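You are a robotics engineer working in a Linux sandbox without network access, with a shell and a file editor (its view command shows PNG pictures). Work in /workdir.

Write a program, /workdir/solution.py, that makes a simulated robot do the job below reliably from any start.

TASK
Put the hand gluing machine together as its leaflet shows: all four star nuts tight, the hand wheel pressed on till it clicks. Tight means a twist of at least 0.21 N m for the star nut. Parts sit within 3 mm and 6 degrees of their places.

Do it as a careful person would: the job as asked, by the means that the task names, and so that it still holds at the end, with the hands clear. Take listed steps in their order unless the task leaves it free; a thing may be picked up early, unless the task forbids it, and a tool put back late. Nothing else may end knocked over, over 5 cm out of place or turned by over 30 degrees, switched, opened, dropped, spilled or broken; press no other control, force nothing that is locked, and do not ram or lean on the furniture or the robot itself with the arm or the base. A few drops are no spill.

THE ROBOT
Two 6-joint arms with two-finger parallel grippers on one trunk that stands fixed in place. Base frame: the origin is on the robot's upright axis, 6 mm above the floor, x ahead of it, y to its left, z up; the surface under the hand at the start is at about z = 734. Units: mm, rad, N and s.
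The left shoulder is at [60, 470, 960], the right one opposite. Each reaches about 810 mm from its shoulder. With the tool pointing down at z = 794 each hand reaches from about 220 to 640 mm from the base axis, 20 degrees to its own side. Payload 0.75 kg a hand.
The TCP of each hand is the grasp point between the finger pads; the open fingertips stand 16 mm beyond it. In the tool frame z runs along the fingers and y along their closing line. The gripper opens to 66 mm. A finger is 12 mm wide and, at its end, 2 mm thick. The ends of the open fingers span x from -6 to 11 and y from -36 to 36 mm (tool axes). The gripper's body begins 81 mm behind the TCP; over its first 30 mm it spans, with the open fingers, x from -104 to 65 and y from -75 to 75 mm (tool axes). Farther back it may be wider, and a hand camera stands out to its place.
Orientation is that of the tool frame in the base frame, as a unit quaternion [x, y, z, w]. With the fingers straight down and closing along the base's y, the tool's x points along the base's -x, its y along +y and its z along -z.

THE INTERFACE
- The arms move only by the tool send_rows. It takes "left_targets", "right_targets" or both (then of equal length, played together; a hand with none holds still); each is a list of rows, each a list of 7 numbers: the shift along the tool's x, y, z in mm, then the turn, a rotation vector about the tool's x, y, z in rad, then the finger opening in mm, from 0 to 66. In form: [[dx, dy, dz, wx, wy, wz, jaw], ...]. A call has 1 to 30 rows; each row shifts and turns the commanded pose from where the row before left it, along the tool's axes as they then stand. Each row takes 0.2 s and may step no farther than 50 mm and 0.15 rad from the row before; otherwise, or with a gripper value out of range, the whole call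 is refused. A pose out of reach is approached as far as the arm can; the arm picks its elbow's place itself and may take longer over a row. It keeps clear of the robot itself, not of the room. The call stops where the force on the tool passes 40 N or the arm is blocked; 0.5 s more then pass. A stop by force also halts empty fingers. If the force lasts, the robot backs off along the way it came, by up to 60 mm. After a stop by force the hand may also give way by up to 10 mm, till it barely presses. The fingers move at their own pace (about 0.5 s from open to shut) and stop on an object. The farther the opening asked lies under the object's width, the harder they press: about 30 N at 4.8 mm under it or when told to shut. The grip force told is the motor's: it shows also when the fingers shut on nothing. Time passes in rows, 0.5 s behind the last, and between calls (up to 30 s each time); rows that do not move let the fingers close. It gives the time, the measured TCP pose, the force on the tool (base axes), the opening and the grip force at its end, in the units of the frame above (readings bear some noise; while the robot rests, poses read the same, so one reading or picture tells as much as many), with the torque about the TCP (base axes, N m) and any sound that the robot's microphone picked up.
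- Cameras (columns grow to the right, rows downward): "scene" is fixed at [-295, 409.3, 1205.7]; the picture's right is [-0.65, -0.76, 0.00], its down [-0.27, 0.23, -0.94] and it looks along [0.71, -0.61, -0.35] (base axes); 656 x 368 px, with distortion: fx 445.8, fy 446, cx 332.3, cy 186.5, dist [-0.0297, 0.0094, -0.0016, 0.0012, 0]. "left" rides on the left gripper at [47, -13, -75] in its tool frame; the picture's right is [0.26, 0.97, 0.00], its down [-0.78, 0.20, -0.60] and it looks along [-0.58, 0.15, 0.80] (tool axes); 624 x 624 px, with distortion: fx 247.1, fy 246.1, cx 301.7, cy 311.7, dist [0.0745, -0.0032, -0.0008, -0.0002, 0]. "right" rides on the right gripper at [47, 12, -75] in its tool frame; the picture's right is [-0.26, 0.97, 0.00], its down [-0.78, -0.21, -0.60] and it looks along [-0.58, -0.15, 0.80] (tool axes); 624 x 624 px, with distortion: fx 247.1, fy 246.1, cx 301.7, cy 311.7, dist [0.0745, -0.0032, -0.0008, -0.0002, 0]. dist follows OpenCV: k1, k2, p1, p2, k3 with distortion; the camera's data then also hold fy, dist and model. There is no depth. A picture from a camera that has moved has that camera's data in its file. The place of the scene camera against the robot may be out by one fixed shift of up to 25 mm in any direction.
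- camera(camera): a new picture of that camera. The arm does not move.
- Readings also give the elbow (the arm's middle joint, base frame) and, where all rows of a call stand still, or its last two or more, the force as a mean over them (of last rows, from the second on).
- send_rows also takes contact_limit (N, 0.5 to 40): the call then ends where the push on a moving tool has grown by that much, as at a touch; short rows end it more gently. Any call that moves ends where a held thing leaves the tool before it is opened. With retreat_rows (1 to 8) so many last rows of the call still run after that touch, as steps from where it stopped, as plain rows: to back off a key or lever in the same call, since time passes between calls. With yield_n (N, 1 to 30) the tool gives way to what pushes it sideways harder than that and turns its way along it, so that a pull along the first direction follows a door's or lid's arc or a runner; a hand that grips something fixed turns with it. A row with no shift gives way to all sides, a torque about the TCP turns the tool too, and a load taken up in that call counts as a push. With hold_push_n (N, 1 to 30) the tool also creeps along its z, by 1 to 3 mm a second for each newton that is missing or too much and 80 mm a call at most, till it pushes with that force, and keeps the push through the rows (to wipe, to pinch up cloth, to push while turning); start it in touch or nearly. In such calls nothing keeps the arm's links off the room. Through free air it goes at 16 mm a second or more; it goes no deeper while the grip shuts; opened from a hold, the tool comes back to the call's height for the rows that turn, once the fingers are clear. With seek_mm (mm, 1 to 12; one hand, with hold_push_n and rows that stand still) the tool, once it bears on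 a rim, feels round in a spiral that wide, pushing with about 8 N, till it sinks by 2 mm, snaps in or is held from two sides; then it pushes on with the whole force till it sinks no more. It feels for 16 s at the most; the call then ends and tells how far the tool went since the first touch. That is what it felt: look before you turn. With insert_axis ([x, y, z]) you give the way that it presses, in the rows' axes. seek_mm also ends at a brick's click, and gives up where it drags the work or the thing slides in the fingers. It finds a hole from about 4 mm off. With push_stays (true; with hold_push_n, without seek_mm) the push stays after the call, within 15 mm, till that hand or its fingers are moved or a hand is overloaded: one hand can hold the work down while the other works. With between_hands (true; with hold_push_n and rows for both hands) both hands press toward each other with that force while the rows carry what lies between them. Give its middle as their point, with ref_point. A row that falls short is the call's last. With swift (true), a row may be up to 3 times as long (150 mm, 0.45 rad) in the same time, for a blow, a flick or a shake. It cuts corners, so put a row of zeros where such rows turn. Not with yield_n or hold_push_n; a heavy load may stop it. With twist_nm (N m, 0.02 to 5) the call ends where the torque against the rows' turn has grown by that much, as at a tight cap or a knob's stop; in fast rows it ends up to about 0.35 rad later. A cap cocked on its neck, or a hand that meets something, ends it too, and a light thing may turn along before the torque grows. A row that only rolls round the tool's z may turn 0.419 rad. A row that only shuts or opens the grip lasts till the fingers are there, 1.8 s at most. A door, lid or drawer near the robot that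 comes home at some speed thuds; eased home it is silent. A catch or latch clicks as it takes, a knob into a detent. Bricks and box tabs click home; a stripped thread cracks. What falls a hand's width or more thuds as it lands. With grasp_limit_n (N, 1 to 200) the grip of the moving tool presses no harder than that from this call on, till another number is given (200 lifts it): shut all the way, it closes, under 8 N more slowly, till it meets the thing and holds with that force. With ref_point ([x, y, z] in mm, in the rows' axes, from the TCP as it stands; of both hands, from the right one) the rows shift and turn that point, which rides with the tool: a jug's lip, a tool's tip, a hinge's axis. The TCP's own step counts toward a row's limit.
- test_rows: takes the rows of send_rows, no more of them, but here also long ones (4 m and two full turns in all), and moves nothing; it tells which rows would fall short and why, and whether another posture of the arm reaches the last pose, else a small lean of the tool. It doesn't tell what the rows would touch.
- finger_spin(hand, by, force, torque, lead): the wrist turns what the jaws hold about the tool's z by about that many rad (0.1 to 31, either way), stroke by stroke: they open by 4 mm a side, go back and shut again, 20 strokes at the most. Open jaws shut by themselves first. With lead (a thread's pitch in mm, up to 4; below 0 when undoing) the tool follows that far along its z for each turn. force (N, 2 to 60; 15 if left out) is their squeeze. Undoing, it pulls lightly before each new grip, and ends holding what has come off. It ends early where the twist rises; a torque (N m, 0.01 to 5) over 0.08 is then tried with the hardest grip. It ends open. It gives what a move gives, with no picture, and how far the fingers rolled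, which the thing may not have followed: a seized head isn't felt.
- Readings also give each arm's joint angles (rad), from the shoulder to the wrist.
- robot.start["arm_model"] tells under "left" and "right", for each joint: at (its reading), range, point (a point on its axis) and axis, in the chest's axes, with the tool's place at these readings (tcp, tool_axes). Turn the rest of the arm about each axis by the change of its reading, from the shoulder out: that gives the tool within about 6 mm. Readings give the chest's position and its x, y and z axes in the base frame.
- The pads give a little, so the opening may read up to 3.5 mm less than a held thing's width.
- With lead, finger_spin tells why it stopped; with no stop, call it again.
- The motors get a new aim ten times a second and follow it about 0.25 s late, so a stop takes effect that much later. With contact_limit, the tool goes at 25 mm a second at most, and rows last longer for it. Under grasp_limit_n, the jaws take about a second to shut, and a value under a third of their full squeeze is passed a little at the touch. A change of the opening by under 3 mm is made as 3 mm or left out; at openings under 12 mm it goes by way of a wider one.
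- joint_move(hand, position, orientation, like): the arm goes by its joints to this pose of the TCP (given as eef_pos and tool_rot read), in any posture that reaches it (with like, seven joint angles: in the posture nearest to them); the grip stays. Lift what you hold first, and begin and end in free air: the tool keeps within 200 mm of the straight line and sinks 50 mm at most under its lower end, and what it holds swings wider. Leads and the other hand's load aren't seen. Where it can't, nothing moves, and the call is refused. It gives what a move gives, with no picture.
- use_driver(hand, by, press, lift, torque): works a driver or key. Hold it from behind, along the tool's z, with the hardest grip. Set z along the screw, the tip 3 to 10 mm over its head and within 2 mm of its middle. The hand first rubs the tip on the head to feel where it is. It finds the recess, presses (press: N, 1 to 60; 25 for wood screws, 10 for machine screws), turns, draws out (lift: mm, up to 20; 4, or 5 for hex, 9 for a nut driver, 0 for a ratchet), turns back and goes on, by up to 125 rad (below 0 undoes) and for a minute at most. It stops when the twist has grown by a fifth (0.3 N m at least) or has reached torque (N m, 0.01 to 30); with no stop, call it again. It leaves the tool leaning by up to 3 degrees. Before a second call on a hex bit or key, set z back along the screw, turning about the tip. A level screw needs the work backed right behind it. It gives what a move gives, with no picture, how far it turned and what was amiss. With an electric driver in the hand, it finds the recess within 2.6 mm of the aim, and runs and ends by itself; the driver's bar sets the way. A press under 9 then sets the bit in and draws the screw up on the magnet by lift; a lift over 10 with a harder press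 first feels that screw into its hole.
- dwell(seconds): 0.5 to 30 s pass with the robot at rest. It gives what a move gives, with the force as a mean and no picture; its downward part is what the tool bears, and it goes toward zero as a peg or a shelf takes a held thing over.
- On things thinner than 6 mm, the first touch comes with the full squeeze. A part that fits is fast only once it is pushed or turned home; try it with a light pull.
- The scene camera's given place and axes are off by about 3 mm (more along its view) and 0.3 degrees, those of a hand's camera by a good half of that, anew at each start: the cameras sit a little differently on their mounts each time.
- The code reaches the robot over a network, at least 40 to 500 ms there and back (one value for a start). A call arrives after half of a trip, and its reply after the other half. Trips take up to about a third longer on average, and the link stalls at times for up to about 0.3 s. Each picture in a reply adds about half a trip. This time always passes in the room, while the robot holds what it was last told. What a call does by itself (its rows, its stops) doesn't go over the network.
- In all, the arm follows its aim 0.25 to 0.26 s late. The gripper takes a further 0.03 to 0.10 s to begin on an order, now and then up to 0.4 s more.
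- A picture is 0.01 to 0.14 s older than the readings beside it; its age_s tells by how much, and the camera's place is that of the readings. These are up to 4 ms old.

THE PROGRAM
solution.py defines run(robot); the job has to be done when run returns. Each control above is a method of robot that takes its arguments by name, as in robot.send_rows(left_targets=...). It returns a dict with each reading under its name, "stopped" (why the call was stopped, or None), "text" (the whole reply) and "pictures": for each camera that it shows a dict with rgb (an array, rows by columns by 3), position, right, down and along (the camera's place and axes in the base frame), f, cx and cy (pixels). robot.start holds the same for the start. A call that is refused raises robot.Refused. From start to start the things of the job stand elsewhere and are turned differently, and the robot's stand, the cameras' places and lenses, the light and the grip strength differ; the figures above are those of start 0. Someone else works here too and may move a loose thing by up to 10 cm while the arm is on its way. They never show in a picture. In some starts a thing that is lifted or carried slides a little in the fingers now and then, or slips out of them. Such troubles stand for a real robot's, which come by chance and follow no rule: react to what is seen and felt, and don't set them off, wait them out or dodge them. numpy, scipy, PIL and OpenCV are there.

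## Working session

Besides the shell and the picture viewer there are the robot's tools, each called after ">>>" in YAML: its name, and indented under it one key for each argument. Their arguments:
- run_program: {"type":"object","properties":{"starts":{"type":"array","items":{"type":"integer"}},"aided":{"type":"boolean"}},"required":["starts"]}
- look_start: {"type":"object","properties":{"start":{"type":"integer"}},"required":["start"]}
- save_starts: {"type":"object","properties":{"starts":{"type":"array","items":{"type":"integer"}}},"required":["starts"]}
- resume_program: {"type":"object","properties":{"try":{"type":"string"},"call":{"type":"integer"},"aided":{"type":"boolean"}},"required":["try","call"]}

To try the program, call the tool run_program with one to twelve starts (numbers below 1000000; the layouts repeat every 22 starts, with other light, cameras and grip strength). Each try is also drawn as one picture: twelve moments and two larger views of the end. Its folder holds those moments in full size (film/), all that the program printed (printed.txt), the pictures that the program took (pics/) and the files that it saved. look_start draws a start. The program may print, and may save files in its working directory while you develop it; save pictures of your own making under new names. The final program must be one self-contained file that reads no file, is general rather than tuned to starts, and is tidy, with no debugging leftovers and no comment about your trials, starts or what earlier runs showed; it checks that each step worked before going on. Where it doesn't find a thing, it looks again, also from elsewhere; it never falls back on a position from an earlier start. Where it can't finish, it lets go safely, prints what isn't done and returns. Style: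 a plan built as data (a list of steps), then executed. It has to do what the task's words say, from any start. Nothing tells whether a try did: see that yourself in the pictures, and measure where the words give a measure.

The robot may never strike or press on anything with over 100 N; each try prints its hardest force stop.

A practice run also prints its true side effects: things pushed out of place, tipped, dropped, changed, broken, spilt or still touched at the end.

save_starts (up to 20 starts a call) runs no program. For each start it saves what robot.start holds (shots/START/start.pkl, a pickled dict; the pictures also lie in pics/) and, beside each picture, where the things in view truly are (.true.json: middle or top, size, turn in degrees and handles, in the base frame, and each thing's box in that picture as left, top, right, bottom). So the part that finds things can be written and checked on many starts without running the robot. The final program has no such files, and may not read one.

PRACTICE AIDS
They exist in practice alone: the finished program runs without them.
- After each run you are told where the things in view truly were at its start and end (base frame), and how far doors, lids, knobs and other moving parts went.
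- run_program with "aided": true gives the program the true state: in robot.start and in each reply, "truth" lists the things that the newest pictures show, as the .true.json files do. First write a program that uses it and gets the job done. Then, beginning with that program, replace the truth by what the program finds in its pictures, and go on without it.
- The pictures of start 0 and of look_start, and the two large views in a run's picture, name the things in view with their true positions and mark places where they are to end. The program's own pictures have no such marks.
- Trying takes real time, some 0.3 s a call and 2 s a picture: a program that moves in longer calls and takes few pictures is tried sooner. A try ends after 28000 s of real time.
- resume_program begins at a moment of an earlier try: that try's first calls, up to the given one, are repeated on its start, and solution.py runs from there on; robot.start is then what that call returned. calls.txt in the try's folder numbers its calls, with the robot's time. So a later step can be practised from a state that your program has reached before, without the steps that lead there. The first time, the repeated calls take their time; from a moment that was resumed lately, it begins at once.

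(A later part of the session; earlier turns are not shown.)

```bash
cd /workdir; cat src/f_find.py
```

```text
from e_models import *
# ---------------------------------------------------------------- finding things

CELL = 2.5
AREA = (80, -830), (780, 480)
ROUGH_TABLE = 738
LYING = np.array([10, 10, 1.5, 0.003, 0.003, 0.3])  # the slack in the pose of a thing that lies on the bench
FREE = np.array([6, 6, 6, 0.2, 0.2, 0.2])           # and of one that may lie anyhow
SCORE = operator.itemgetter(1)


def tints(rgb):
    """How much redder and how much bluer than green each pixel is."""
    tones = np.log(rgb.astype(np.float32) + 8)
    return tones[..., ::2] - tones[..., 1:2]


def grid(low, high, cell, z):
    x, y = np.meshgrid(np.arange(low[0], high[0], cell), np.arange(low[1], high[1], cell), indexing="ij")
    return np.dstack([x, y, np.full_like(x, z)])


def fill(image, cells, value):
    """Fills the convex hull of the cells (row, column)."""
    cv2.fillConvexPoly(image, cv2.convexHull((16 * cells[:, ::-1]).astype(np.int32)), value, shift=4)


def wood_tint(pictures, table):
    """The tint of the bench as one camera sees it."""
    seen = []
    for picture in pictures:
        pixels = picture.project(grid((260, -450), (580, 300), 8.0, table))
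        seen.append(tints(sample(picture.rgb, pixels)[sample(free_view(picture, 6), pixels) > 0]))
    seen = np.concatenate(seen)
    return np.median(seen[seen @ [1, -1] > 0.15], axis=0)


def colours(picture, wood):
    """Masks of the green, yellow, red and grey pixels."""
    rgb = cv2.GaussianBlur(picture.rgb, (0, 0), 0.7)
    u, v = np.moveaxis(tints(rgb) - wood, -1, 0)
    green = (u < -0.32) & (v > u)
    yellow = ~green & (v < -0.2) & (u < -0.6 * v)
    red = ~yellow & (u > 0.14)
    grey = ~(green | yellow | red) & ((v - u > 0.5 * (wood[0] - wood[1])) | (rgb[..., 0] < 65))
    return np.dstack([green, yellow, red, grey]).astype(np.uint8)


class PlanView:
    """Level slices through a part of the bench, telling for each cell what colour the pictures see there."""

    def __init__(self, pictures, woods, low, high, table, levels=(0, 8, 15, 25, 35, 46)):
        self.cells, self.levels = grid(low, high, CELL, table), np.array(levels)
        votes = np.zeros((len(self.levels), *self.cells.shape[:2], 4), np.float32)
        seen, self.looks = np.zeros((*votes.shape[:3], 1), np.float32), np.zeros(votes.shape[:3], np.uint8)
        for picture in pictures:
            masks, free = colours(picture, woods[picture.chain]), free_view(picture, 5)
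            for k, level in enumerate(self.levels):
                pixels = picture.project(self.cells + level * Z)
                sight = picture.eye - self.cells - level * Z
                weight = (sample(free, pixels) * 1e5 * abs(sight[..., 2]) / np.maximum(norm(sight), 200) ** 3)[..., None]
                votes[k] += sample(masks, pixels) * weight
                seen[k] += weight
                self.looks[k] += weight[..., 0] > 0
        bare = seen - votes.sum(-1, keepdims=True)
        self.bare = (bare / (seen + 0.3))[0, ..., 0] > 0.6
        self.shares = votes / (0.7 * (votes + bare) + 0.3 * seen + 0.05)
        wood = cv2.morphologyEx(self.bare.astype(np.uint8), cv2.MORPH_OPEN, np.ones((5, 5)))
        self.bench = cv2.morphologyEx(wood, cv2.MORPH_CLOSE, np.ones((90, 90)))

    def strike_out(self, corners):
        """Forgets the colours where a known thing stands."""
        mask = np.zeros(self.bare.shape, np.uint8)
        fill(mask, (corners - self.cells[0, 0])[:, :2] / CELL, 1)
        self.shares[:, mask > 0] = 0

    def match(self, solids, colour, rest):
        """For each cell, how well the solids' footprint there is filled with the colour, and nothing around it."""
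        solids = [apply(rest, solid) for solid in solids]
        corners = np.vstack(solids)
        half = int(abs(corners[:, :2]).max() / CELL) + 5
        inside = np.zeros((2 * half + 1, 2 * half + 1), np.float32)
        for solid in solids:
            fill(inside, solid[:, :2] / CELL + half, 1)
        around = cv2.dilate(inside, np.ones((7, 7))) - cv2.dilate(inside, np.ones((3, 3)))
        level = abs(self.levels - 0.8 * solids[0][:, 2].max() - 0.2 * solids[0][:, 2].min()).argmin()
        share = np.minimum(self.shares[level][..., colour].sum(-1), 1) ** 2
        return cv2.filter2D(share, -1, inside / inside.sum() - 1.6 * around / around.sum())

    def guesses(self, solids, colour, rests, apart):
        """Yields the likely places of a thing, best first, each as the poses `rests` there, best first."""
        matches = np.array([self.match(solids, colour, rest) for rest in rests], np.float16)
        best = matches.max(0) * (0.5 + 0.5 * self.bench)
        while best.max() > 0.1:
            i, j = np.unravel_index(best.argmax(), best.shape)
            self.last = best[i, j]  #DEV
            yield [shifted(rests[k], self.cells[i, j]) for k in np.argsort(-matches[:, i, j])]
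            cv2.circle(best, (int(j), int(i)), int(apart / CELL), 0, -1)


def scattered(shape, places, spread, axes, rng):
    """The poses, each shifted and turned about the shape's middle at random, with a spread along `axes`."""
    shifts, turns = rng.normal(0, spread.reshape(2, 1, 3), (2, len(places), 3)) @ axes[:3, :3].T
    result = places.copy()
    result[:, :3, :3] = rot(turns) @ places[:, :3, :3]
    result[:, :3, 3] += shifts + (places - result)[:, :3, :3] @ shape.middle
    return result


class Evidence:
    """What one picture says, roughly and quickly, about many poses of a part."""

    def __init__(self, kind, picture, wood):
        self.shape, self.picture = kind.shape, picture
        self.edges, self.colour = picture.edge_distances(), colours(picture, wood)[..., kind.colour].any(-1)
        self.free = np.pad(free_view(picture, 1)[1:-1, 1:-1], 1)

    def scores(self, places, blur):
        """From 0 to 1 for each pose: how well its edges, within about `blur` mm, and its colour show."""
        axes, picture = places[:, :3, :3], self.picture
        eyes = np.einsum("nij,ni->nj", axes, picture.eye - places[:, :3, 3]) - self.shape.middle
        points = self.shape.aspects[(eyes @ DIRECTIONS.T).argmax(1)]
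        pixels = picture.project(points @ axes.transpose(0, 2, 1)[:, None] + places[:, None, None, :3, 3])
        (x, _, u), (y, _, v) = np.clip(pixels + 0.5, 0, np.array(self.free.shape[::-1]) - 1).astype(int).transpose(3, 1, 0, 2)
        misses = self.edges[np.rint(heading(pixels[:, 1] - pixels[:, 0]) * 8 / np.pi).astype(int) % 8, y, x]
        hits = 1 / (1 + (misses / (0.5 + blur * picture.focal[0] / norm(eyes))[:, None]) ** 2)
        edges, colour = (((values * free).sum(1) + 3) / (free.sum(1) + 12)
                         for values, free in ((hits, self.free[y, x]), (self.colour[v, u], self.free[v, u])))
        return edges * (1 + colour) / 2


def best_views(pictures, point, screens, count=6):
    """The nearest pictures that show the point."""
    pictures = sorted(pictures, key=lambda picture: norm(picture.eye - point))
    return list(itertools.islice((p for p in pictures if in_sight(p, point[None], screens)[0]), count))


def leaflet_solid(points, frame):
    """The tent that the leaflet forms, from the spots on its sloping face behind the machine."""
    local = apply(inv(frame), points)
    local = local[(local[:, 0] > 80) & (norm(local[:, :2]) < 620) & (abs(local[:, 2] - 160) < 140)]
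    face = local[:0]
    for a, b, c in np.random.default_rng(0).choice(local, (300, 3)):
        normal = unit(np.cross(b - a, c - a))
        near = abs((local - a) @ normal) < 2
        if 0.3 < abs(normal[2]) < 0.7 and near.sum() > len(face):
            face = local[near]
    normal = np.linalg.svd(face - face.mean(0), full_matrices=False)[2][2]
    axes = pose(face.mean(0) * [1, 1, 0], heading(-normal * normal[2]) * Z)
    face, slope = apply(inv(axes), face), abs(normal[2]) / norm(normal[:2])
    sides = np.sort(face[:, 1])
    first = (np.searchsorted(sides, sides + LEAFLET_WIDTH) - np.arange(len(sides))).argmax()
    last = sides[sides < sides[first] + LEAFLET_WIDTH][-1]
    span, foot, depth = (last - LEAFLET_WIDTH - 8, sides[first] + LEAFLET_WIDTH + 8), -slope * face[:, 2].mean(), slope * LEAFLET_HEIGHT
    return apply(frame @ axes, stacked(((foot, foot + 2 * depth), span, 0), ((foot + depth,), span, LEAFLET_HEIGHT)))


@dataclass(eq=False)
class Thing:
    kind: Kind
    pose: np.ndarray
    fitted: bool = False
    clicked: bool = False

    @property
    def middle(self):
        return apply(self.pose, self.kind.shape.middle)


class Bench:
    """What is known of the workplace: the machine's frame, the parts, and what else stands in the way."""

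    def __init__(self, chains, pictures):
        points = calibrate(chains, pictures)
        self.woods = {chain: wood_tint([p for p in pictures if p.chain is chain], ROUGH_TABLE) for chain in chains}
        frame = self.find_frame(pictures)
        self.frame = pose(frame[:3, 3], heading(frame[:3, 0]) * Z)
        self.table = self.frame[2, 3]
        level = self.frame @ inv(frame)
        for chain in chains:
            chain.foot = level @ chain.foot
        for picture in pictures:
            picture.place()
        self.walls = [(Shape([solid], step=50), np.eye(4))
                      for solid in (leaflet_solid(apply(level, points), self.frame), PLATFORM)]
        self.things, self.missing, self.holders, self.ground = [], [], [], []
        self.kept = None, None

    def find_frame(self, pictures):
        view = PlanView(pictures, self.woods, (150, -650), (700, 350), ROUGH_TABLE)
        slack = np.array([10, 10, 10, 0.01, 0.01, 0.1])
        rests = [pose(turn=a * DEG * Z) for a in range(0, 180, 4)]
        for guess, *_ in itertools.islice(view.guesses(FRAME.solids[:1], GREEN, rests, 30), 4):
            views = best_views(pictures, guess[:3, 3] + 50 * Z, [], 10)
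            place, _ = max((fit(FRAME, guess @ pose(turn=a * Z), views[:5], slack, reach=12) for a in (0, np.pi)), key=SCORE)
            place, score = fit(FRAME, place, views, slack)
            if score > 0.5:
                return place
        raise Trouble("the machine's frame was not found")

    def screens(self, but=None):
        """Everything that can hide something, as shapes with their poses."""
        return [(FRAME, self.frame), *self.walls, *((t.kind.shape, t.pose) for t in self.things if t is not but)]

    def terrain(self, but=None):
        """The terrain without one of the parts; the last one is kept while nothing moves."""
        obstacles = self.screens(but) + self.holders
        state = np.array([place for _, place in obstacles]).tobytes()
        if state != self.kept[0]:
            self.kept = state, Terrain(self.table, obstacles)
        return self.kept[1]

    def bare_terrain(self, steps):
        """The terrain with no loose parts, as it is after these steps."""
        parts = [(step.kind.shape, self.seat(step)) for step in steps]
        return Terrain(self.table, [(FRAME, self.frame), *self.walls, *self.holders, *parts])

    def loose(self, kind=None):
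        return [thing for thing in self.things if kind in (None, thing.kind) and not thing.fitted]

    def lose(self, thing, why):
        """Notes that a part has to be looked for; returns the trouble to raise."""
        self.things.remove(thing)
        self.missing.append(thing)
        return Trouble(f"the {thing.kind.name} {why}")

    def seat(self, step):
        return self.frame @ pose(step.seat)

    def way(self, step):
        return self.frame[:3, :3] @ step.way

    def misfit(self, thing, step):
        """How a part is shifted and turned against a step's seat, in the frame's axes."""
        errors = difference(inv(self.seat(step)) @ thing.pose @ step.kind.turns, np.eye(4))
        return errors[norm(errors[:, 3:]).argmin()] * [1, 1, 1, 1, step.kind.rolls < 3, step.kind.folds < 3]

    def sits(self, thing, step, home):
        """Whether a part is in a step's seat; unless it is to be `home`, it may still have to be driven."""
        error, short = self.misfit(thing, step), step.caught if step.drive and not home else 0
        shift = error[:3] - np.clip(error[:3] @ step.way, 0, short) * np.array(step.way)
        return (abs(shift) < [2.6, step.play, 2.6]).all() and norm(error[3:]) < (5 + short / 2) * DEG

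    def on_machine(self, thing):
        local = apply(inv(self.frame), thing.middle)
        return (abs(local) < FRAME.high + [0, 20 * (local[2] > 45), 50]).all()

    def sightings(self, kind, view, pictures, rest):
        """Yields likely poses, with their scores, of parts of a kind that are not yet known and lie as in `rest`."""
        shape = kind.shape
        rest = shifted(rest, -apply(rest, shape.middle) * [1, 1, 0])
        rests = [pose(turn=a * DEG * Z) @ rest for a in range(0, 180, 10 if shape.radius > 40 else 20)]
        for shown, place in self.screens():
            view.strike_out(apply(place, shown.corners))
        beside = [[t.pose @ pose(x * X)] for t in self.loose() for x in (72, -72) if kind.holder is t.kind.holder is CRADLE]
        for guesses in itertools.chain(beside, view.guesses(shape.solids, kind.colour, rests, min(shape.radius, 35))):
            middle, screens = apply(guesses[0], shape.middle), self.screens()
            views = best_views(pictures, middle, screens)
            guesses = guesses[:1 if shape.radius > 40 else 3]
            if kind.folds == 1 or abs(rest[2, 2]) < 0.99:
                body = apply(guesses[0], shape.solids[0].mean(0)) if kind is STEEL else middle
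                guesses += [pose(body, np.pi * Z) @ shifted(guess, -body) for guess in guesses]
            place, _ = max((fit(shape, guess, views, LYING, screens=screens, reach=7) for guess in guesses), key=SCORE)
            place, score = fit(shape, place, views, LYING, screens=screens)
            log("guess", kind.name, apply(place, shape.middle), place[2, :3], "%.2f" % score)  #DEV
            yield place, score * all(norm(apply(place, shape.middle) - other.middle) > 15 for other in self.things)

    def take_stock(self, pictures):
        """Finds the parts as they are supplied."""
        view = PlanView(pictures, self.woods, *AREA, self.table)
        for kind in KINDS:
            sightings = itertools.islice(self.sightings(kind, view, pictures, pose(kind.raised * Z)), 14)
            for place in itertools.islice((place for place, score in sightings if score > kind.proof), kind.count):
                self.things.append(Thing(kind, place))
        self.note_supply()

    def note_supply(self):
        """Notes the parts' holders and the ground that they stand on.  The two rollers share one cradle."""
        self.ground, self.holders = [thing.middle[:2] for thing in self.things], []
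        for thing in filter(lambda thing: thing.kind.holder, self.things):
            held = [t.pose[:3, 3] for t in self.things if t is thing or t.kind.holder is thing.kind.holder is CRADLE]
            self.holders.append((Shape(thing.kind.holder, step=50), pose(np.mean(held, 0), thing.pose[:3, :3])))

    def likeliest(self, kind, pictures, places, freedom=1.0, axes=np.eye(4)):
        """Lets the best of many poses of a part climb to where the pictures show it; returns a few that differ."""
        def scores(poses, blur):
            new = (norm((poses[:, :3, :3] @ shape.middle + poses[:, :3, 3])[:, None] - known) > 12).all(1)
            return new * np.concatenate([np.mean([e.scores(some, blur) for e in evidence], 0)
                                         for some in np.array_split(poses, len(poses) // 500 + 1)])

        shape, rng = kind.shape, np.random.default_rng(0)
        known = np.reshape([thing.middle for thing in self.things], (-1, 3))
        evidence = [Evidence(kind, picture, self.woods[picture.chain]) for picture in pictures]
        blurs = np.geomspace(2.5 + shape.radius / 16, 0.6, 20)
        best = scores(places, blurs[0])
        for blur, count in zip(blurs, np.geomspace(500, 40, len(blurs)).astype(int)):
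            places, spread = places[np.argsort(-best)[:count]], 0.7 * blur * freedom * np.repeat([1, 1.4 / shape.radius], 3)
            tries = np.array([places] + [scattered(shape, places, spread, axes, rng) for _ in range(7)])
            values = scores(tries.reshape(-1, 4, 4), blur).reshape(len(tries), -1)
            places, best = tries[values.argmax(0), np.arange(len(places))], values.max(0)
        found = []
        self.ev = best.max()  #DEV
        for place in places[np.argsort(-best)[:(best > max(0.3, 0.8 * best.max())).sum()]]:
            if all(abs((place @ kind.turns - other) * [15, 15, 15, 1]).max((1, 2)).min() > 3 for other in found):
                found.append(place)
        return found[:10]

    def has_room(self, shape, place):
        """Whether a shape can be at a pose without cutting into the bench or anything on it."""
        inner = apply(place, np.vstack([(solid + solid.mean(0)) / 2 for solid in shape.solids]))
        outer = apply(place, shape.edges[:, 0])
        return outer[:, 2].min() > self.table - 4 and not any(
            (other.distance(apply(inv(at), inner)) < 0).mean() > 0.25 or other.distance(apply(inv(at), outer)).min() < -3
            for other, at in [(FRAME, self.frame), *((thing.kind.shape, thing.pose) for thing in self.things)])

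    def find_again(self, thing, pictures, spot, rng):
        """Looks round a spot for a part, however it may lie; returns its likeliest pose with a score."""
        kind, shape, screens, terrain = thing.kind, thing.kind.shape, self.screens(), self.terrain()
        view = PlanView(pictures, self.woods, spot - 190, spot + 190, self.table, np.arange(4, 190, 8))
        points = (view.cells + view.levels[:, None, None, None] * Z).reshape(-1, 3)
        odds = np.minimum(view.shares[..., kind.colour].sum(-1), 1) ** 4
        resting = (terrain.rise(points, 2) > 0) & (terrain.rise(points, 1) < min(1.5 * shape.radius, 45))
        blur = np.array([0, 1, 1]) * shape.radius / CELL
        odds = gaussian_filter(odds * (view.looks > 2) * resting.reshape(odds.shape), blur / 3 + 0.8) * (1 - gaussian_filter(odds, blur))
        odds = odds.astype(float).ravel().clip(1e-6) ** 3
        places = rng.choice(kind.rests, 24000)
        places[:, :3, :3] = rot(np.outer(rng.uniform(0, 2 * np.pi, len(places)), Z)) @ places[:, :3, :3]
        places[::2, :3, :3] = rot(rng.normal(0, 0.35, (len(places) // 2, 3))) @ places[::2, :3, :3]
        places[:, :3, 3] = rng.choice(points, len(places), p=odds / odds.sum()) - places[:, :3, :3] @ shape.middle
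        places[::8] = scattered(shape, np.array([thing.pose] * len(places[::8])), FREE, np.eye(4), rng)
        guesses = [guess for guess in [thing.pose, *self.likeliest(kind, pictures, places)] if self.has_room(shape, guess)]
        if not guesses:
            return thing.pose, 0.0
        place, _ = best_fit(shape, guesses, pictures, FREE, screens=screens)
        body = shape.solids[0].mean(0)
        flips = [place @ pose(body, np.pi * axis) @ pose(-body) for axis in np.eye(4, 3)]
        place, score = best_fit(shape, flips, pictures, FREE, screens=screens)
        return place, score * self.has_room(shape, place)
```

```bash
cd /workdir; cat src/g_plan.py
```

```text
from f_find import *
# ---------------------------------------------------------------- room for the hand

def surface(solids, step):
    """Points along the edges and over the faces of solids."""
    shape = Shape(solids, step=0.7 * step)
    shares = np.array([(i, j, 24 - i - j) for i in range(25) for j in range(25 - i)]) / 24
    faces = np.vstack([shares @ solid[corners] for solid in solids for corners in ConvexHull(solid).simplices])
    points = np.vstack([shape.corners, shape.edges[:, 0], thinned(faces, step)])
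    return points[shape.distance(points) > -1]


FINGER_POINTS = surface(finger_solids(0)[:1], 8)
BODY_POINTS = np.vstack([surface(BODY, 16), [point for point in surface(BODY, 7) if point[2] > -112]])
LINK_POINTS = {4: thinned(surface(FOREARM, 24), 14), 5: thinned(surface(WRIST, 14), 9)}
HAND_CORNERS = hand_shape(40).corners


def hand_points(opening):
    return np.vstack([*mirrored(FINGER_POINTS + opening / 2 * Y, "y"), BODY_POINTS])


def grounded(tools, table):
    """For each pose of the tool, whether the hand comes too near the bench."""
    heights = tools[:, 2, :3] @ HAND_CORNERS.T + tools[:, 2, 3:] - table
    return (heights < np.clip(-0.15 * HAND_CORNERS[:, 2], 1.4, 12)).any(1)


def folded(chain, q):
    """For each posture, whether the hand comes too near its own forearm."""
    elbow, wrist, tools = chain.links(q)
    forearm = np.einsum("ni,nij->nj", unit(elbow - wrist), tools[:, :3, :3])
    spokes = HAND_CORNERS + chain.hand * Z
    return ((spokes ** 2).sum(1) - np.maximum(forearm @ spokes.T, 0) ** 2 < 48 ** 2).any(1)


def barred(chain, q):
    """For each posture, how far the hand is, as the robot itself reckons, in the room that it keeps round its platform."""
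    tools = chain.forward(q - chain.offset)[:, [0, 2]]
    inside = PLATFORM.max(0)[[0, 2], None] + 5 - (tools[..., :3] @ HAND_CORNERS.T + tools[..., 3:])
    return inside.min(1).max(1, initial=0)


class Terrain:
    """The heights of all that stands on the bench, swollen by each of several margins."""

    MARGINS = (1, 2, 3, 5, 8, 13, 20)
    CORNER, SIZE, UNIT = np.array([0, -900]), np.array([1000, 1700]), 1.25

    def __init__(self, table, obstacles):
        self.table = table
        heights = np.zeros(self.SIZE, np.uint8)
        for shape, place in obstacles:
            planes = shape.faces @ inv(place)
            for solid, faces in zip(shape.solids, np.split(planes, shape.first[1:])):
                self.draw(heights, apply(place, solid), faces)
        self.maps = []
        for growth in np.diff((0, *self.MARGINS)):
            disc = norm(grid((-growth, -growth), (growth + 1, growth + 1), 1, 0)) < growth + 0.3
            heights = cv2.dilate(heights, disc.astype(np.uint8))
            heights = cv2.add(heights, (heights > 0) * np.uint8(round(growth / self.UNIT)))
            self.maps.append(heights)

    def draw(self, heights, corners, faces):
        low, high = (np.clip(edge[:2] - self.CORNER, 0, self.SIZE).astype(int) for edge in (corners.min(0), corners.max(0) + 1))
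        under = faces[:, 2] < -0.01
        cells = grid(low + self.CORNER, high + self.CORNER, 1.0, self.table)
        tops = -(cells @ faces[:, :3].T + faces[:, 3]) / np.where(under, faces[:, 2], np.maximum(faces[:, 2], 1e-3))
        top = tops[..., ~under].min(-1)
        top = np.clip(top / self.UNIT + 0.5, 0, 255) * (top >= tops[..., under].max(-1))
        patch = heights[low[0]:high[0], low[1]:high[1]]
        np.maximum(patch, top.astype(np.uint8), out=patch)

    def rise(self, points, margin):
        """How far each of the points lies over everything, swollen by one of the margins."""
        x, y = np.clip(points[:, :2] - self.CORNER, 0, self.SIZE - 1).astype(int).T
        return points[:, 2] - self.table - self.maps[self.MARGINS.index(margin)][x, y] * self.UNIT

    def clearance(self, poses, points):
        """For each pose of a body of points, the widest margin that it keeps; 0 where it keeps none."""
        result = np.zeros(len(poses))
        points = np.vstack([points.T, np.ones(len(points))]).astype(np.float32)
        poses = shifted(poses, -np.r_[self.CORNER - 0.5, self.table])[:, :3].astype(np.float32)
        for first in range(0, len(poses), 100):
            x, y, z = (poses[first:first + 100] @ points).transpose(1, 0, 2)
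            cell = np.clip(x, 0, self.SIZE[0] - 1).astype(np.int32) * int(self.SIZE[1]) + np.clip(y, 0, self.SIZE[1] - 1).astype(np.int32)
            which = np.broadcast_to(np.arange(len(z))[:, None], z.shape)
            kept, z = result[first:first + 100], np.maximum(z / self.UNIT, 0)
            kept[:] = self.MARGINS[-1]
            for heights, narrower in zip(self.maps[::-1], (0, *self.MARGINS)[-2::-1]):
                hit = z < heights.take(cell)
                z, cell, which = z[hit], cell[hit], which[hit]
                kept[which] = narrower
        return result

    def arm_clearance(self, chain, q, points, sag=0):
        """The same for postures of an arm, with its forearm and the points that ride on its tool."""
        room = self.clearance(shifted(chain.forward(q), -sag * Z), points)
        for joints, link in LINK_POINTS.items():
            free = room > 0
            if free.any():
                places = chain.forward(np.where(np.arange(6) < joints, q[free], -chain.offset))
                room[free] = np.minimum(room[free], (kept := self.clearance(places, link)) * (kept >= 5))
        return room


# ---------------------------------------------------------------- choosing grasps

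PICK_SPARE, RELEASE_SPARE = 11, 8   # how much wider than a part the fingers open, at the least
TURNING_OPENING = 42                # how far they open to turn back round a nut


@dataclass
class Grasps:
    tools: np.ndarray   # the tool's poses in the part's axes
    widths: np.ndarray
    handicaps: np.ndarray
    rough: bool = False  # the part will shift and turn as the fingers shut

    def __getitem__(self, chosen):
        return Grasps(self.tools[chosen], self.widths[chosen], self.handicaps[chosen], self.rough)


@functools.cache
def square_grasps(kind):
    """All the ways of pinching a part squarely in which the hand touches it nowhere else."""
    found = []
    for (point, line, width, handicap), side in itertools.product(kind.pinches, (1, -1)):
        hand = hand_shape(width + 2)
        for angle, depth in itertools.product(range(0, 360, 3 if kind is COMB else 10), (8.5, 11, 13)):
            ahead = rot(angle * DEG * line) @ -Z
            tool = pose(point, np.column_stack([np.cross(side * line, ahead), side * line, ahead]))
            tool = tool @ pose((0 if kind is NUT else -3.5, 0, -depth))
            if hand.distance(apply(inv(tool), kind.shape.cloud)).min() > 0 and kind.shape.distance(apply(tool, hand.corners)).min() > 0.5:
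                found.append((tool, width, handicap + 0.12 * (depth - 8.5)))
    return Grasps(*map(np.array, zip(*found)))


@functools.cache
def turning_grasps(kind):
    """The numbers of some square grasps with which a part can be turned from one way of lying to another."""
    grasps = square_grasps(kind)
    uses = sum(np.any([~grounded(rest @ turn @ grasps.tools, 0) for turn in kind.turns], axis=0) for rest in kind.rests)
    return spread(np.where(uses > 1, grasps.handicaps - uses, np.inf), grasps.tools, 60)


def rough_grasps(thing, terrain):
    """Pinches of a small part that lean, lie askew or begin off its middle: good enough for fetching it."""
    kind, flat = thing.kind, thing.kind is BAR
    cloud = apply(thing.pose, thinned(surface(kind.shape.solids, 3), 3)).astype(np.float32)
    lines = np.array([(thing.pose @ turn)[:3, :3] @ pinch[1] for turn in kind.turns for pinch in kind.pinches])
    angles = (range(0, 360, 6), [0], range(-63, 64, 3)) if flat else (range(0, 360, 10), range(-18, 19, 9), range(-63, 64, 7))
    yaw, lean, tilt = DEG * np.array(list(itertools.product(*angles))).T
    tools = np.tile(np.eye(4), (len(yaw), 1, 1))
    tools[:, :3, :3] = axes = rot(np.outer(yaw, Z)) @ rot(np.outer(lean, X)) @ rot(np.outer(tilt, Y)) @ pointing_down(0)
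    askew = np.arccos(np.minimum(abs(axes[..., 1] @ lines.T).max(1), 1))
    overhang = 4 * np.cos(tilt) + 5 * abs(np.sin(tilt))
    slides = {0: True}
    for shift in (-10, 10, -20, 20):
        tools[:, :3, 3] = shift * axes[..., 1] * [1, 1, 0] + 2 * Z
        slides[shift] = terrain.clearance(np.eye(4) + np.triu(tools, 1) * [0, 0, 0, 1], thinned(cloud, 8)) > 0
    found = []
    for along, depth in itertools.product((0, -25, 25), (6.5, 8)) if flat else itertools.product([0], (5, 7, 10, 17)):
        point = np.r_[apply(thing.pose, kind.shape.middle + along * X)[:2], cloud[:, 2].max() - depth] + np.outer(overhang, Z)
        x, y, z = np.moveaxis((cloud - point[:, None].astype(np.float32)) @ axes.astype(np.float32), -1, 0)
        by_fingers, by_pads = (z < 5) & (abs(x) < 9 - z / 3), (abs(z + 4) < 7) & (abs(x) < 5)
        low, high = y.min(1, where=by_fingers, initial=99), y.max(1, where=by_fingers, initial=-99)
        pinched = y.max(1, where=by_pads, initial=-99) - y.min(1, where=by_pads, initial=99)
        for shift, free in slides.items():
            tools[:, :3, 3] = point - axes @ [4, 0, 12] + axes[..., 1] * ((low + high) / 2 + shift)[:, None]
            widths = 3 * np.ceil((high - low + 2 * abs(shift)) / 3)
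            good = free & (pinched > np.maximum(high - low - (16 if flat else 7), 5)) & (widths <= OPEN - 6)
            handicaps = 3 + 5 * askew + 6 * abs(lean) + 0.12 * abs(shift) + 0.03 * abs(along) + 18 / depth
            found.append((inv(thing.pose) @ tools[good], widths[good], handicaps[good]))
    return Grasps(*map(np.concatenate, zip(*found)), rough=True)


def ease(chain, tools, table):
    """Postures for tool poses, and a cost for how awkward each is; infinite where it is out of reach."""
    q, room = chain.inverse(tools)
    cost = 3 * (1 + tools[:, 2, 2]) + 5 * np.maximum(0.25 - room, 0) + 8 * np.maximum(0.8 - q[:, 2], 0)
    cost[room < 0] = np.inf
    if (near := room >= 0).any():
        cost[near] += np.where(grounded(tools[near], table) | folded(chain, q[near]), np.inf, 0.5 * barred(chain, q[near]))
    return q, cost


def holds(chain, terrain, places, grasps, spare=PICK_SPARE, lift=45 * Z, weight=0):
    """The cost of holding a part, for each of an array of its poses and each of the grasps.

    There must be room for fingers `spare` wider than the part, reach to shift it by `lift`, and strength for its weight.
    """
    costs = np.full((*places.shape[:-2], len(grasps.tools)), np.inf)
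    steep = places[..., 2, :3] @ grasps.tools[:, :3, 2].T < -0.3
    if steep.any():
        *place, grasp = np.nonzero(steep)
        tools, widths = places[tuple(place)] @ grasps.tools[grasp], grasps.widths[grasp]
        _, first, same = np.unique((tools[:, :3].reshape(-1, 12) @ np.sqrt(np.arange(101, 113)) + widths).round(6), True, True)
        tools, widths = tools[first], widths[first]
        q, cost = ease(chain, tools, terrain.table)
        lifted, strain = ease(chain, shifted(tools, lift), terrain.table)
        cost = np.where(abs(lifted - q).max(1) < 1.2, 0.7 * cost + 0.3 * strain, np.inf)
        if weight:
            cost += 20 * np.maximum(chain.moment(q, weight) - chain.strength, 0) ** 2
        openings = np.minimum(widths + spare, OPEN)
        cost[grounded(tools, terrain.table + abs(tools[:, 2, 1:2]) * (openings[:, None] - 40) / 2)] = np.inf
        for opening in np.unique(openings[np.isfinite(cost)]):
            chosen = np.isfinite(cost) & (openings == opening)
            room = terrain.arm_clearance(chain, q[chosen], hand_points(opening))
            cost[chosen] += np.where(room > 0, 12 / (room + 1e-9) ** 1.5, np.inf)
        costs[steep] = cost[same]
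    return costs


# ---------------------------------------------------------------- choosing moves

@dataclass
class Move:
    """How one arm takes a part from where it is to where it lets it go."""

    cost: float
    chain: Chain = None
    thing: Thing = None
    grasp: Grasps = None
    origin: np.ndarray = None
    target: np.ndarray = None
    drop: float = 0     # how far short of the target the hand lets go
    step: Step = None   # the step that it serves; none if it only sets the part down

    @property
    def mouth(self):
        """How far from the target the part has to be lined up."""
        return max(self.step.entry, self.drop - 3.5)


@dataclass
class Picks:
    """The costs at which one arm can pick a part up, for each of its poses `origins` and each of the grasps."""

    chain: Chain
    thing: Thing
    grasps: Grasps
    origins: np.ndarray
    costs: np.ndarray

    @property
    def cost(self):
        return self.costs.min()

    def best_move(self, puts, targets, among=slice(None)):
        """The cheapest move and the number of its target, from the costs of putting the part down with some grasps."""
        costs = self.costs[:, among]
        total = costs.min(0) + puts
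        target, turn, grasp = np.unravel_index(total.argmin(), total.shape)
        return Move(total.min(), self.chain, self.thing, self.grasps[among][grasp],
                    self.origins[costs[:, grasp].argmin()], targets[target, turn]), target


COST = operator.attrgetter("cost")
NO_MOVE = Move(np.inf)
AWKWARD = 7     # a cost from which on other ways are looked for


def picks_of(chains, terrain, thing):
    """The ways in which the arms can pick a part up: squarely, and also roughly where that is awkward."""
    def costed(grasps, origins):
        return [Picks(chain, thing, grasps, origins, grasps.handicaps + holds(chain, terrain, origins, grasps, weight=thing.kind.weight))
                for chain in chains]

    found = costed(square_grasps(thing.kind), thing.pose @ thing.kind.turns)
    if min(map(COST, found)) > AWKWARD and thing.kind.shape.radius < 50:
        found += costed(rough_grasps(thing, terrain), thing.pose[None])
    return found


def seat_costs(chain, bench, thing, step):
    """The cost of putting a part in, for each of the step's drops, each turn and each square grasp.

    A part that comes in from aside may lean till it is nearly there; any other has to come in straight.
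    """
    seats, way, terrain = bench.seat(step) @ step.kind.turns, bench.way(step), bench.terrain(thing)
    return np.array([holds(chain, terrain, shifted(seats, drop * way), square_grasps(step.kind), RELEASE_SPARE,
                           max((step.entry + 5 if step.aside else step.start) - drop, 2) * way)
                     + 1.5 * (drop - step.drops[0]) / step.drops[-1] + 0.6 * max(drop + 4 - step.entry, 0) for drop in step.drops])


def drives(chain, bench, thing, step):
    """The ways in which an arm can turn a nut on its stud, or set its fingertips against the wheel on its shaft."""
    seat, terrain = bench.seat(step), bench.terrain(thing)
    if step.drive == "screw":
        seats, grasps = pose(seat[:3, 3], heading(thing.pose[:3, 0]) * Z) @ NUT.turns, square_grasps(NUT)
        costs = holds(chain, terrain, shifted(seats, 2 * Z), grasps, TURNING_OPENING - grasps.widths[0])
        stroke = np.cumprod([np.roll(costs, n, axis=0) < costs + 4 for n in range(1, 7)], axis=0).sum(0)
        over_bar = np.array([apply(tool, FINGER_POINTS)[:, 2].min() for tool in grasps.tools])
        costs += np.array([np.inf, 7, 3, 1.5, 1, 0.5, 0])[stroke] + abs(over_bar - 5)
    else:
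        tilts, sides = np.array(list(itertools.product(range(30, 81, 5), (90, -90)))).T
        tools = np.array([pose(-7 * Y, rot(tilt * DEG * X) @ pointing_down(side * DEG)) @ pose((-4.5, 0, -19))
                          for tilt, side in zip(tilts, sides)])
        seats, grasps = seat[None], Grasps(tools, np.full(len(tools), 18.0), abs(tilts - 55) / 10)
        costs = holds(chain, terrain, seats, grasps, 0, 25 * (bench.way(step) + Z)) + grasps.handicaps
    return Picks(chain, thing, grasps, seats, costs)


def likeness(tools, tool):
    """From 0 to 1: how nearly each of the tool poses is turned like the one."""
    return np.exp(-2 * ((tools - tool)[..., :3, :3] ** 2).sum((-1, -2)))


def spread(costs, tools, count):
    """The numbers of so many cheap grasps that differ from each other."""
    costs, chosen = costs.copy(), []
    while len(chosen) < count and np.isfinite(costs.min()):
        chosen.append(costs.argmin())
        costs += 1.5 * likeness(tools, tools[chosen[-1]])
        costs[chosen[-1]] = np.inf
    return np.array(chosen, int)


def free_spots(bench, thing, rests, count, rng):
    """Poses on free ground among the parts, at which the part could be set down as in one of `rests`."""
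    shape, hull = thing.kind.shape, ConvexHull(bench.ground).equations
    spots = grid(*AREA, 12.0, bench.table).reshape(-1, 3)
    spots = spots[(spots[:, :2] @ hull[:, :2].T + hull[:, 2]).max(1) < 15]
    rests = [shifted(rest, -apply(rest, shape.middle) * [1, 1, 0]) for rest in rests]
    places = np.array([pose(spot, rng.uniform(0, 2 * np.pi) * Z) @ rng.choice(rests) for spot in rng.choice(spots, 12 * count)])
    return places[bench.terrain(thing).clearance(places, thinned(shape.cloud, 10)) >= 13][:count]


def staging(bench, ways, needs, rng, avoid=None):
    """The best move that sets a part down where it can be taken again with a grasp that its seat needs.

    `ways` are the part's picks, and `needs` holds for each arm the cost of each square grasp at the seat.
    For a toppled part this may be the first of several moves that turn it upright.
    """
    thing = ways[0].thing
    kind, grasps, terrain = thing.kind, square_grasps(thing.kind), bench.terrain(thing)
    toppled = kind.uprightness(thing.pose) < 0.8
    count = (1 + toppled) * 1200 // (2 + max(kind.folds, kind.rolls))
    places = free_spots(bench, thing, kind.rests if toppled else kind.rests[:1], count, rng)
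    if avoid is not None:
        places = places[norm(places[:, :3, 3] - avoid) > 150]
    if not len(places):
        return NO_MOVE
    targets = places[:, None] @ kind.turns
    takes, values = [], []
    for chain, need in needs.items():
        need = need + grasps.handicaps
        among = spread(np.where(grounded(grasps.tools, kind.shape.low[2]), np.inf, need), grasps.tools, 12)
        among = np.union1d(among, turning_grasps(kind)) if toppled else among
        takes.append(holds(chain, terrain, targets, grasps[among], PICK_SPARE + 4, weight=kind.weight).min(1))
        values.append(need[among])
    takes, values = np.hstack(takes), np.concatenate(values)
    after = np.array([80 - 20 * kind.uprightness(place) for place in places])
    for _ in range(1 + 3 * toppled):
        after = np.minimum(after, (takes + values).min(1, initial=np.inf))
        values = np.minimum(values, (takes + after[:, None]).min(0) + 4)
    order = np.argsort(after)[:len(places) // (1 if toppled else 2) + 1]
    moves = [NO_MOVE]
    for picks in ways:
        among = spread(picks.costs.min(0), picks.grasps.tools, 40 if toppled else 16)
        if len(among):
            puts = holds(picks.chain, terrain, targets[order], picks.grasps[among], PICK_SPARE + 4)
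            moves.append(picks.best_move(puts + after[order, None, None], targets[order], among)[0])
    return min(moves, key=COST)


def unloading(bench, picks, rng):
    """The best move that lowers a held part to the bench with the fingers straight down, however it will then lie."""
    rest = pose(turn=pointing_down(0)) @ inv(picks.grasps.tools[0])
    rest = shifted(rest, max(18, -apply(rest, picks.thing.kind.shape.corners)[:, 2].min()) * Z)
    targets = free_spots(bench, picks.thing, [rest], 300, rng)[:, None]
    return picks.best_move(holds(picks.chain, bench.terrain(), targets, picks.grasps), targets)[0] if len(targets) else NO_MOVE


def feasible(move):
    if not np.isfinite(move.cost):
        raise Trouble("no way was found to move the part")
    return move


# ---------------------------------------------------------------- finding a way through the air

def raised(chain, q, height, leaning=False):
    """A posture like q with the hand so much higher.

    Where the arm would not reach, the wrist is drawn in, and the fingers with it unless the hand is leaning.
    """
    _, wrist, tool = chain.links(q)
    reach = wrist - chain.foot[:3, 3]
    longest = max(norm(reach), 0.98 * (chain.upper + chain.fore))
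    draw = min(np.sqrt(max(longest ** 2 - (reach[2] + height) ** 2, 1)) / norm(reach[:2]) - 1, 0) * reach * [1, 1, 0]
    if leaning:
        tool[:3, :3] = swing(tool[:3, 2], unit(tool[:3, 2] - draw / chain.hand / max(tool[2, 2] ** 2, 0.5))) @ tool[:3, :3]
    tool[:3, 3] = wrist + draw + height * Z + chain.hand * tool[:3, 2]
    high = chain.inverse(tool)[0]
    high[4] = min(high[4], max(q[4], 1.9))
    return np.clip(q + wrap(high - q), chain.range[:, 0] + 0.03, chain.range[:, 1] - 0.03)


def route(chain, terrain, start, goal, points):
    """Two chains of postures from start to goal: one up and across over everything, and one down."""
    def sampled(a, b):
        return np.linspace(a, b, int(norm((b - a) * [50, 50, 40, 20, 20, 10])) + 2)

    def margin(q, sag=0):
        return (terrain.arm_clearance(chain, q, points, sag) * ~folded(chain, q)).min()

    def flying(q):
        tools = chain.forward(q)
        return (tools[:, 2, :3] @ points.T + tools[:, 2, 3:]).min() > terrain.table + 58 and margin(q, 10)

    def ladder(q):
        rungs, least = [q], min(margin(q[None]), 1)
        for height in (20, 25, 30, 30, 35, 40, 45, 50):
            options = [raised(chain, rungs[-1], height, leaning) for leaning in (False, True)]
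            higher, room = max(((option, margin(sampled(rungs[-1], option)[1:])) for option in options), key=SCORE)
            if room < least:
                break
            rungs.append(higher)
        return [(rungs[:n + 1], flying(rung[None])) for n, rung in enumerate(rungs)]

    pairs = sorted(itertools.product(ladder(start), ladder(goal)), key=lambda pair: len(pair[0][0]) + len(pair[1][0]))
    middle = chain.inverse(parked(chain))[0]
    for wanted, detour in itertools.product((20, 8), (False, True)):
        for (up, first), (down, last) in pairs:
            via = [np.where([0, 1, 1, 1, 1, 0], middle, (up[-1] + down[-1]) / 2)] * detour
            legs = itertools.pairwise([up[-1], *via, down[-1]])
            if min(first, last) >= wanted and all(flying(sampled(a, b)) >= wanted for a, b in legs):
                return up + via + down[-1:], down[::-1]
    raise Trouble("there is no free way for the arm")


def viewpoints(bench, chain, point, count, rng, but=None):
    """Tool poses in free air from which an arm's camera sees a point from different sides, with their cost."""
    axes = np.array([pointing_down(*angles) for angles in rng.uniform(-1, 1, (1500, 3)) * [np.pi, 0.9, 0.9]])
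    eyes = point - rng.uniform(170, 380, (len(axes), 1)) * (axes @ unit(chain.camera[:3, 2] + 0.6 * Z))
    tools = np.array([pose(eye - turn @ chain.camera[:3, 3], turn) for eye, turn in zip(eyes, axes)])
    q, cost = ease(chain, tools, bench.table + 65)
    for shape, place in bench.screens(but):
        cost += 30 * shape.hides(apply(inv(place), point), apply(inv(place), eyes))
    fine = np.isfinite(cost)
    if fine.any():
        fine[fine] = bench.terrain().arm_clearance(chain, q[fine], hand_points(OPEN), 10) >= 20
    cost, chosen, total = np.where(fine, 0.3 * cost + norm(eyes - point) / 60, np.inf), [], 20 * count
    while len(chosen) < count and np.isfinite(cost.min()):
        chosen.append(cost.argmin())
        total += min(cost.min() - 20, 0)
        cost += 6 * np.exp(-4 * norm(unit(eyes - point) - unit(eyes[chosen[-1]] - point)) ** 2)
    return total, chain, tools[sorted(chosen, key=lambda n: q[n, 5])]


def parked(chain):
    return pose((330, chain.shoulder[1], 1050), pointing_down(0))
import f_find; f_find.Terrain = Terrain  #DEV
```

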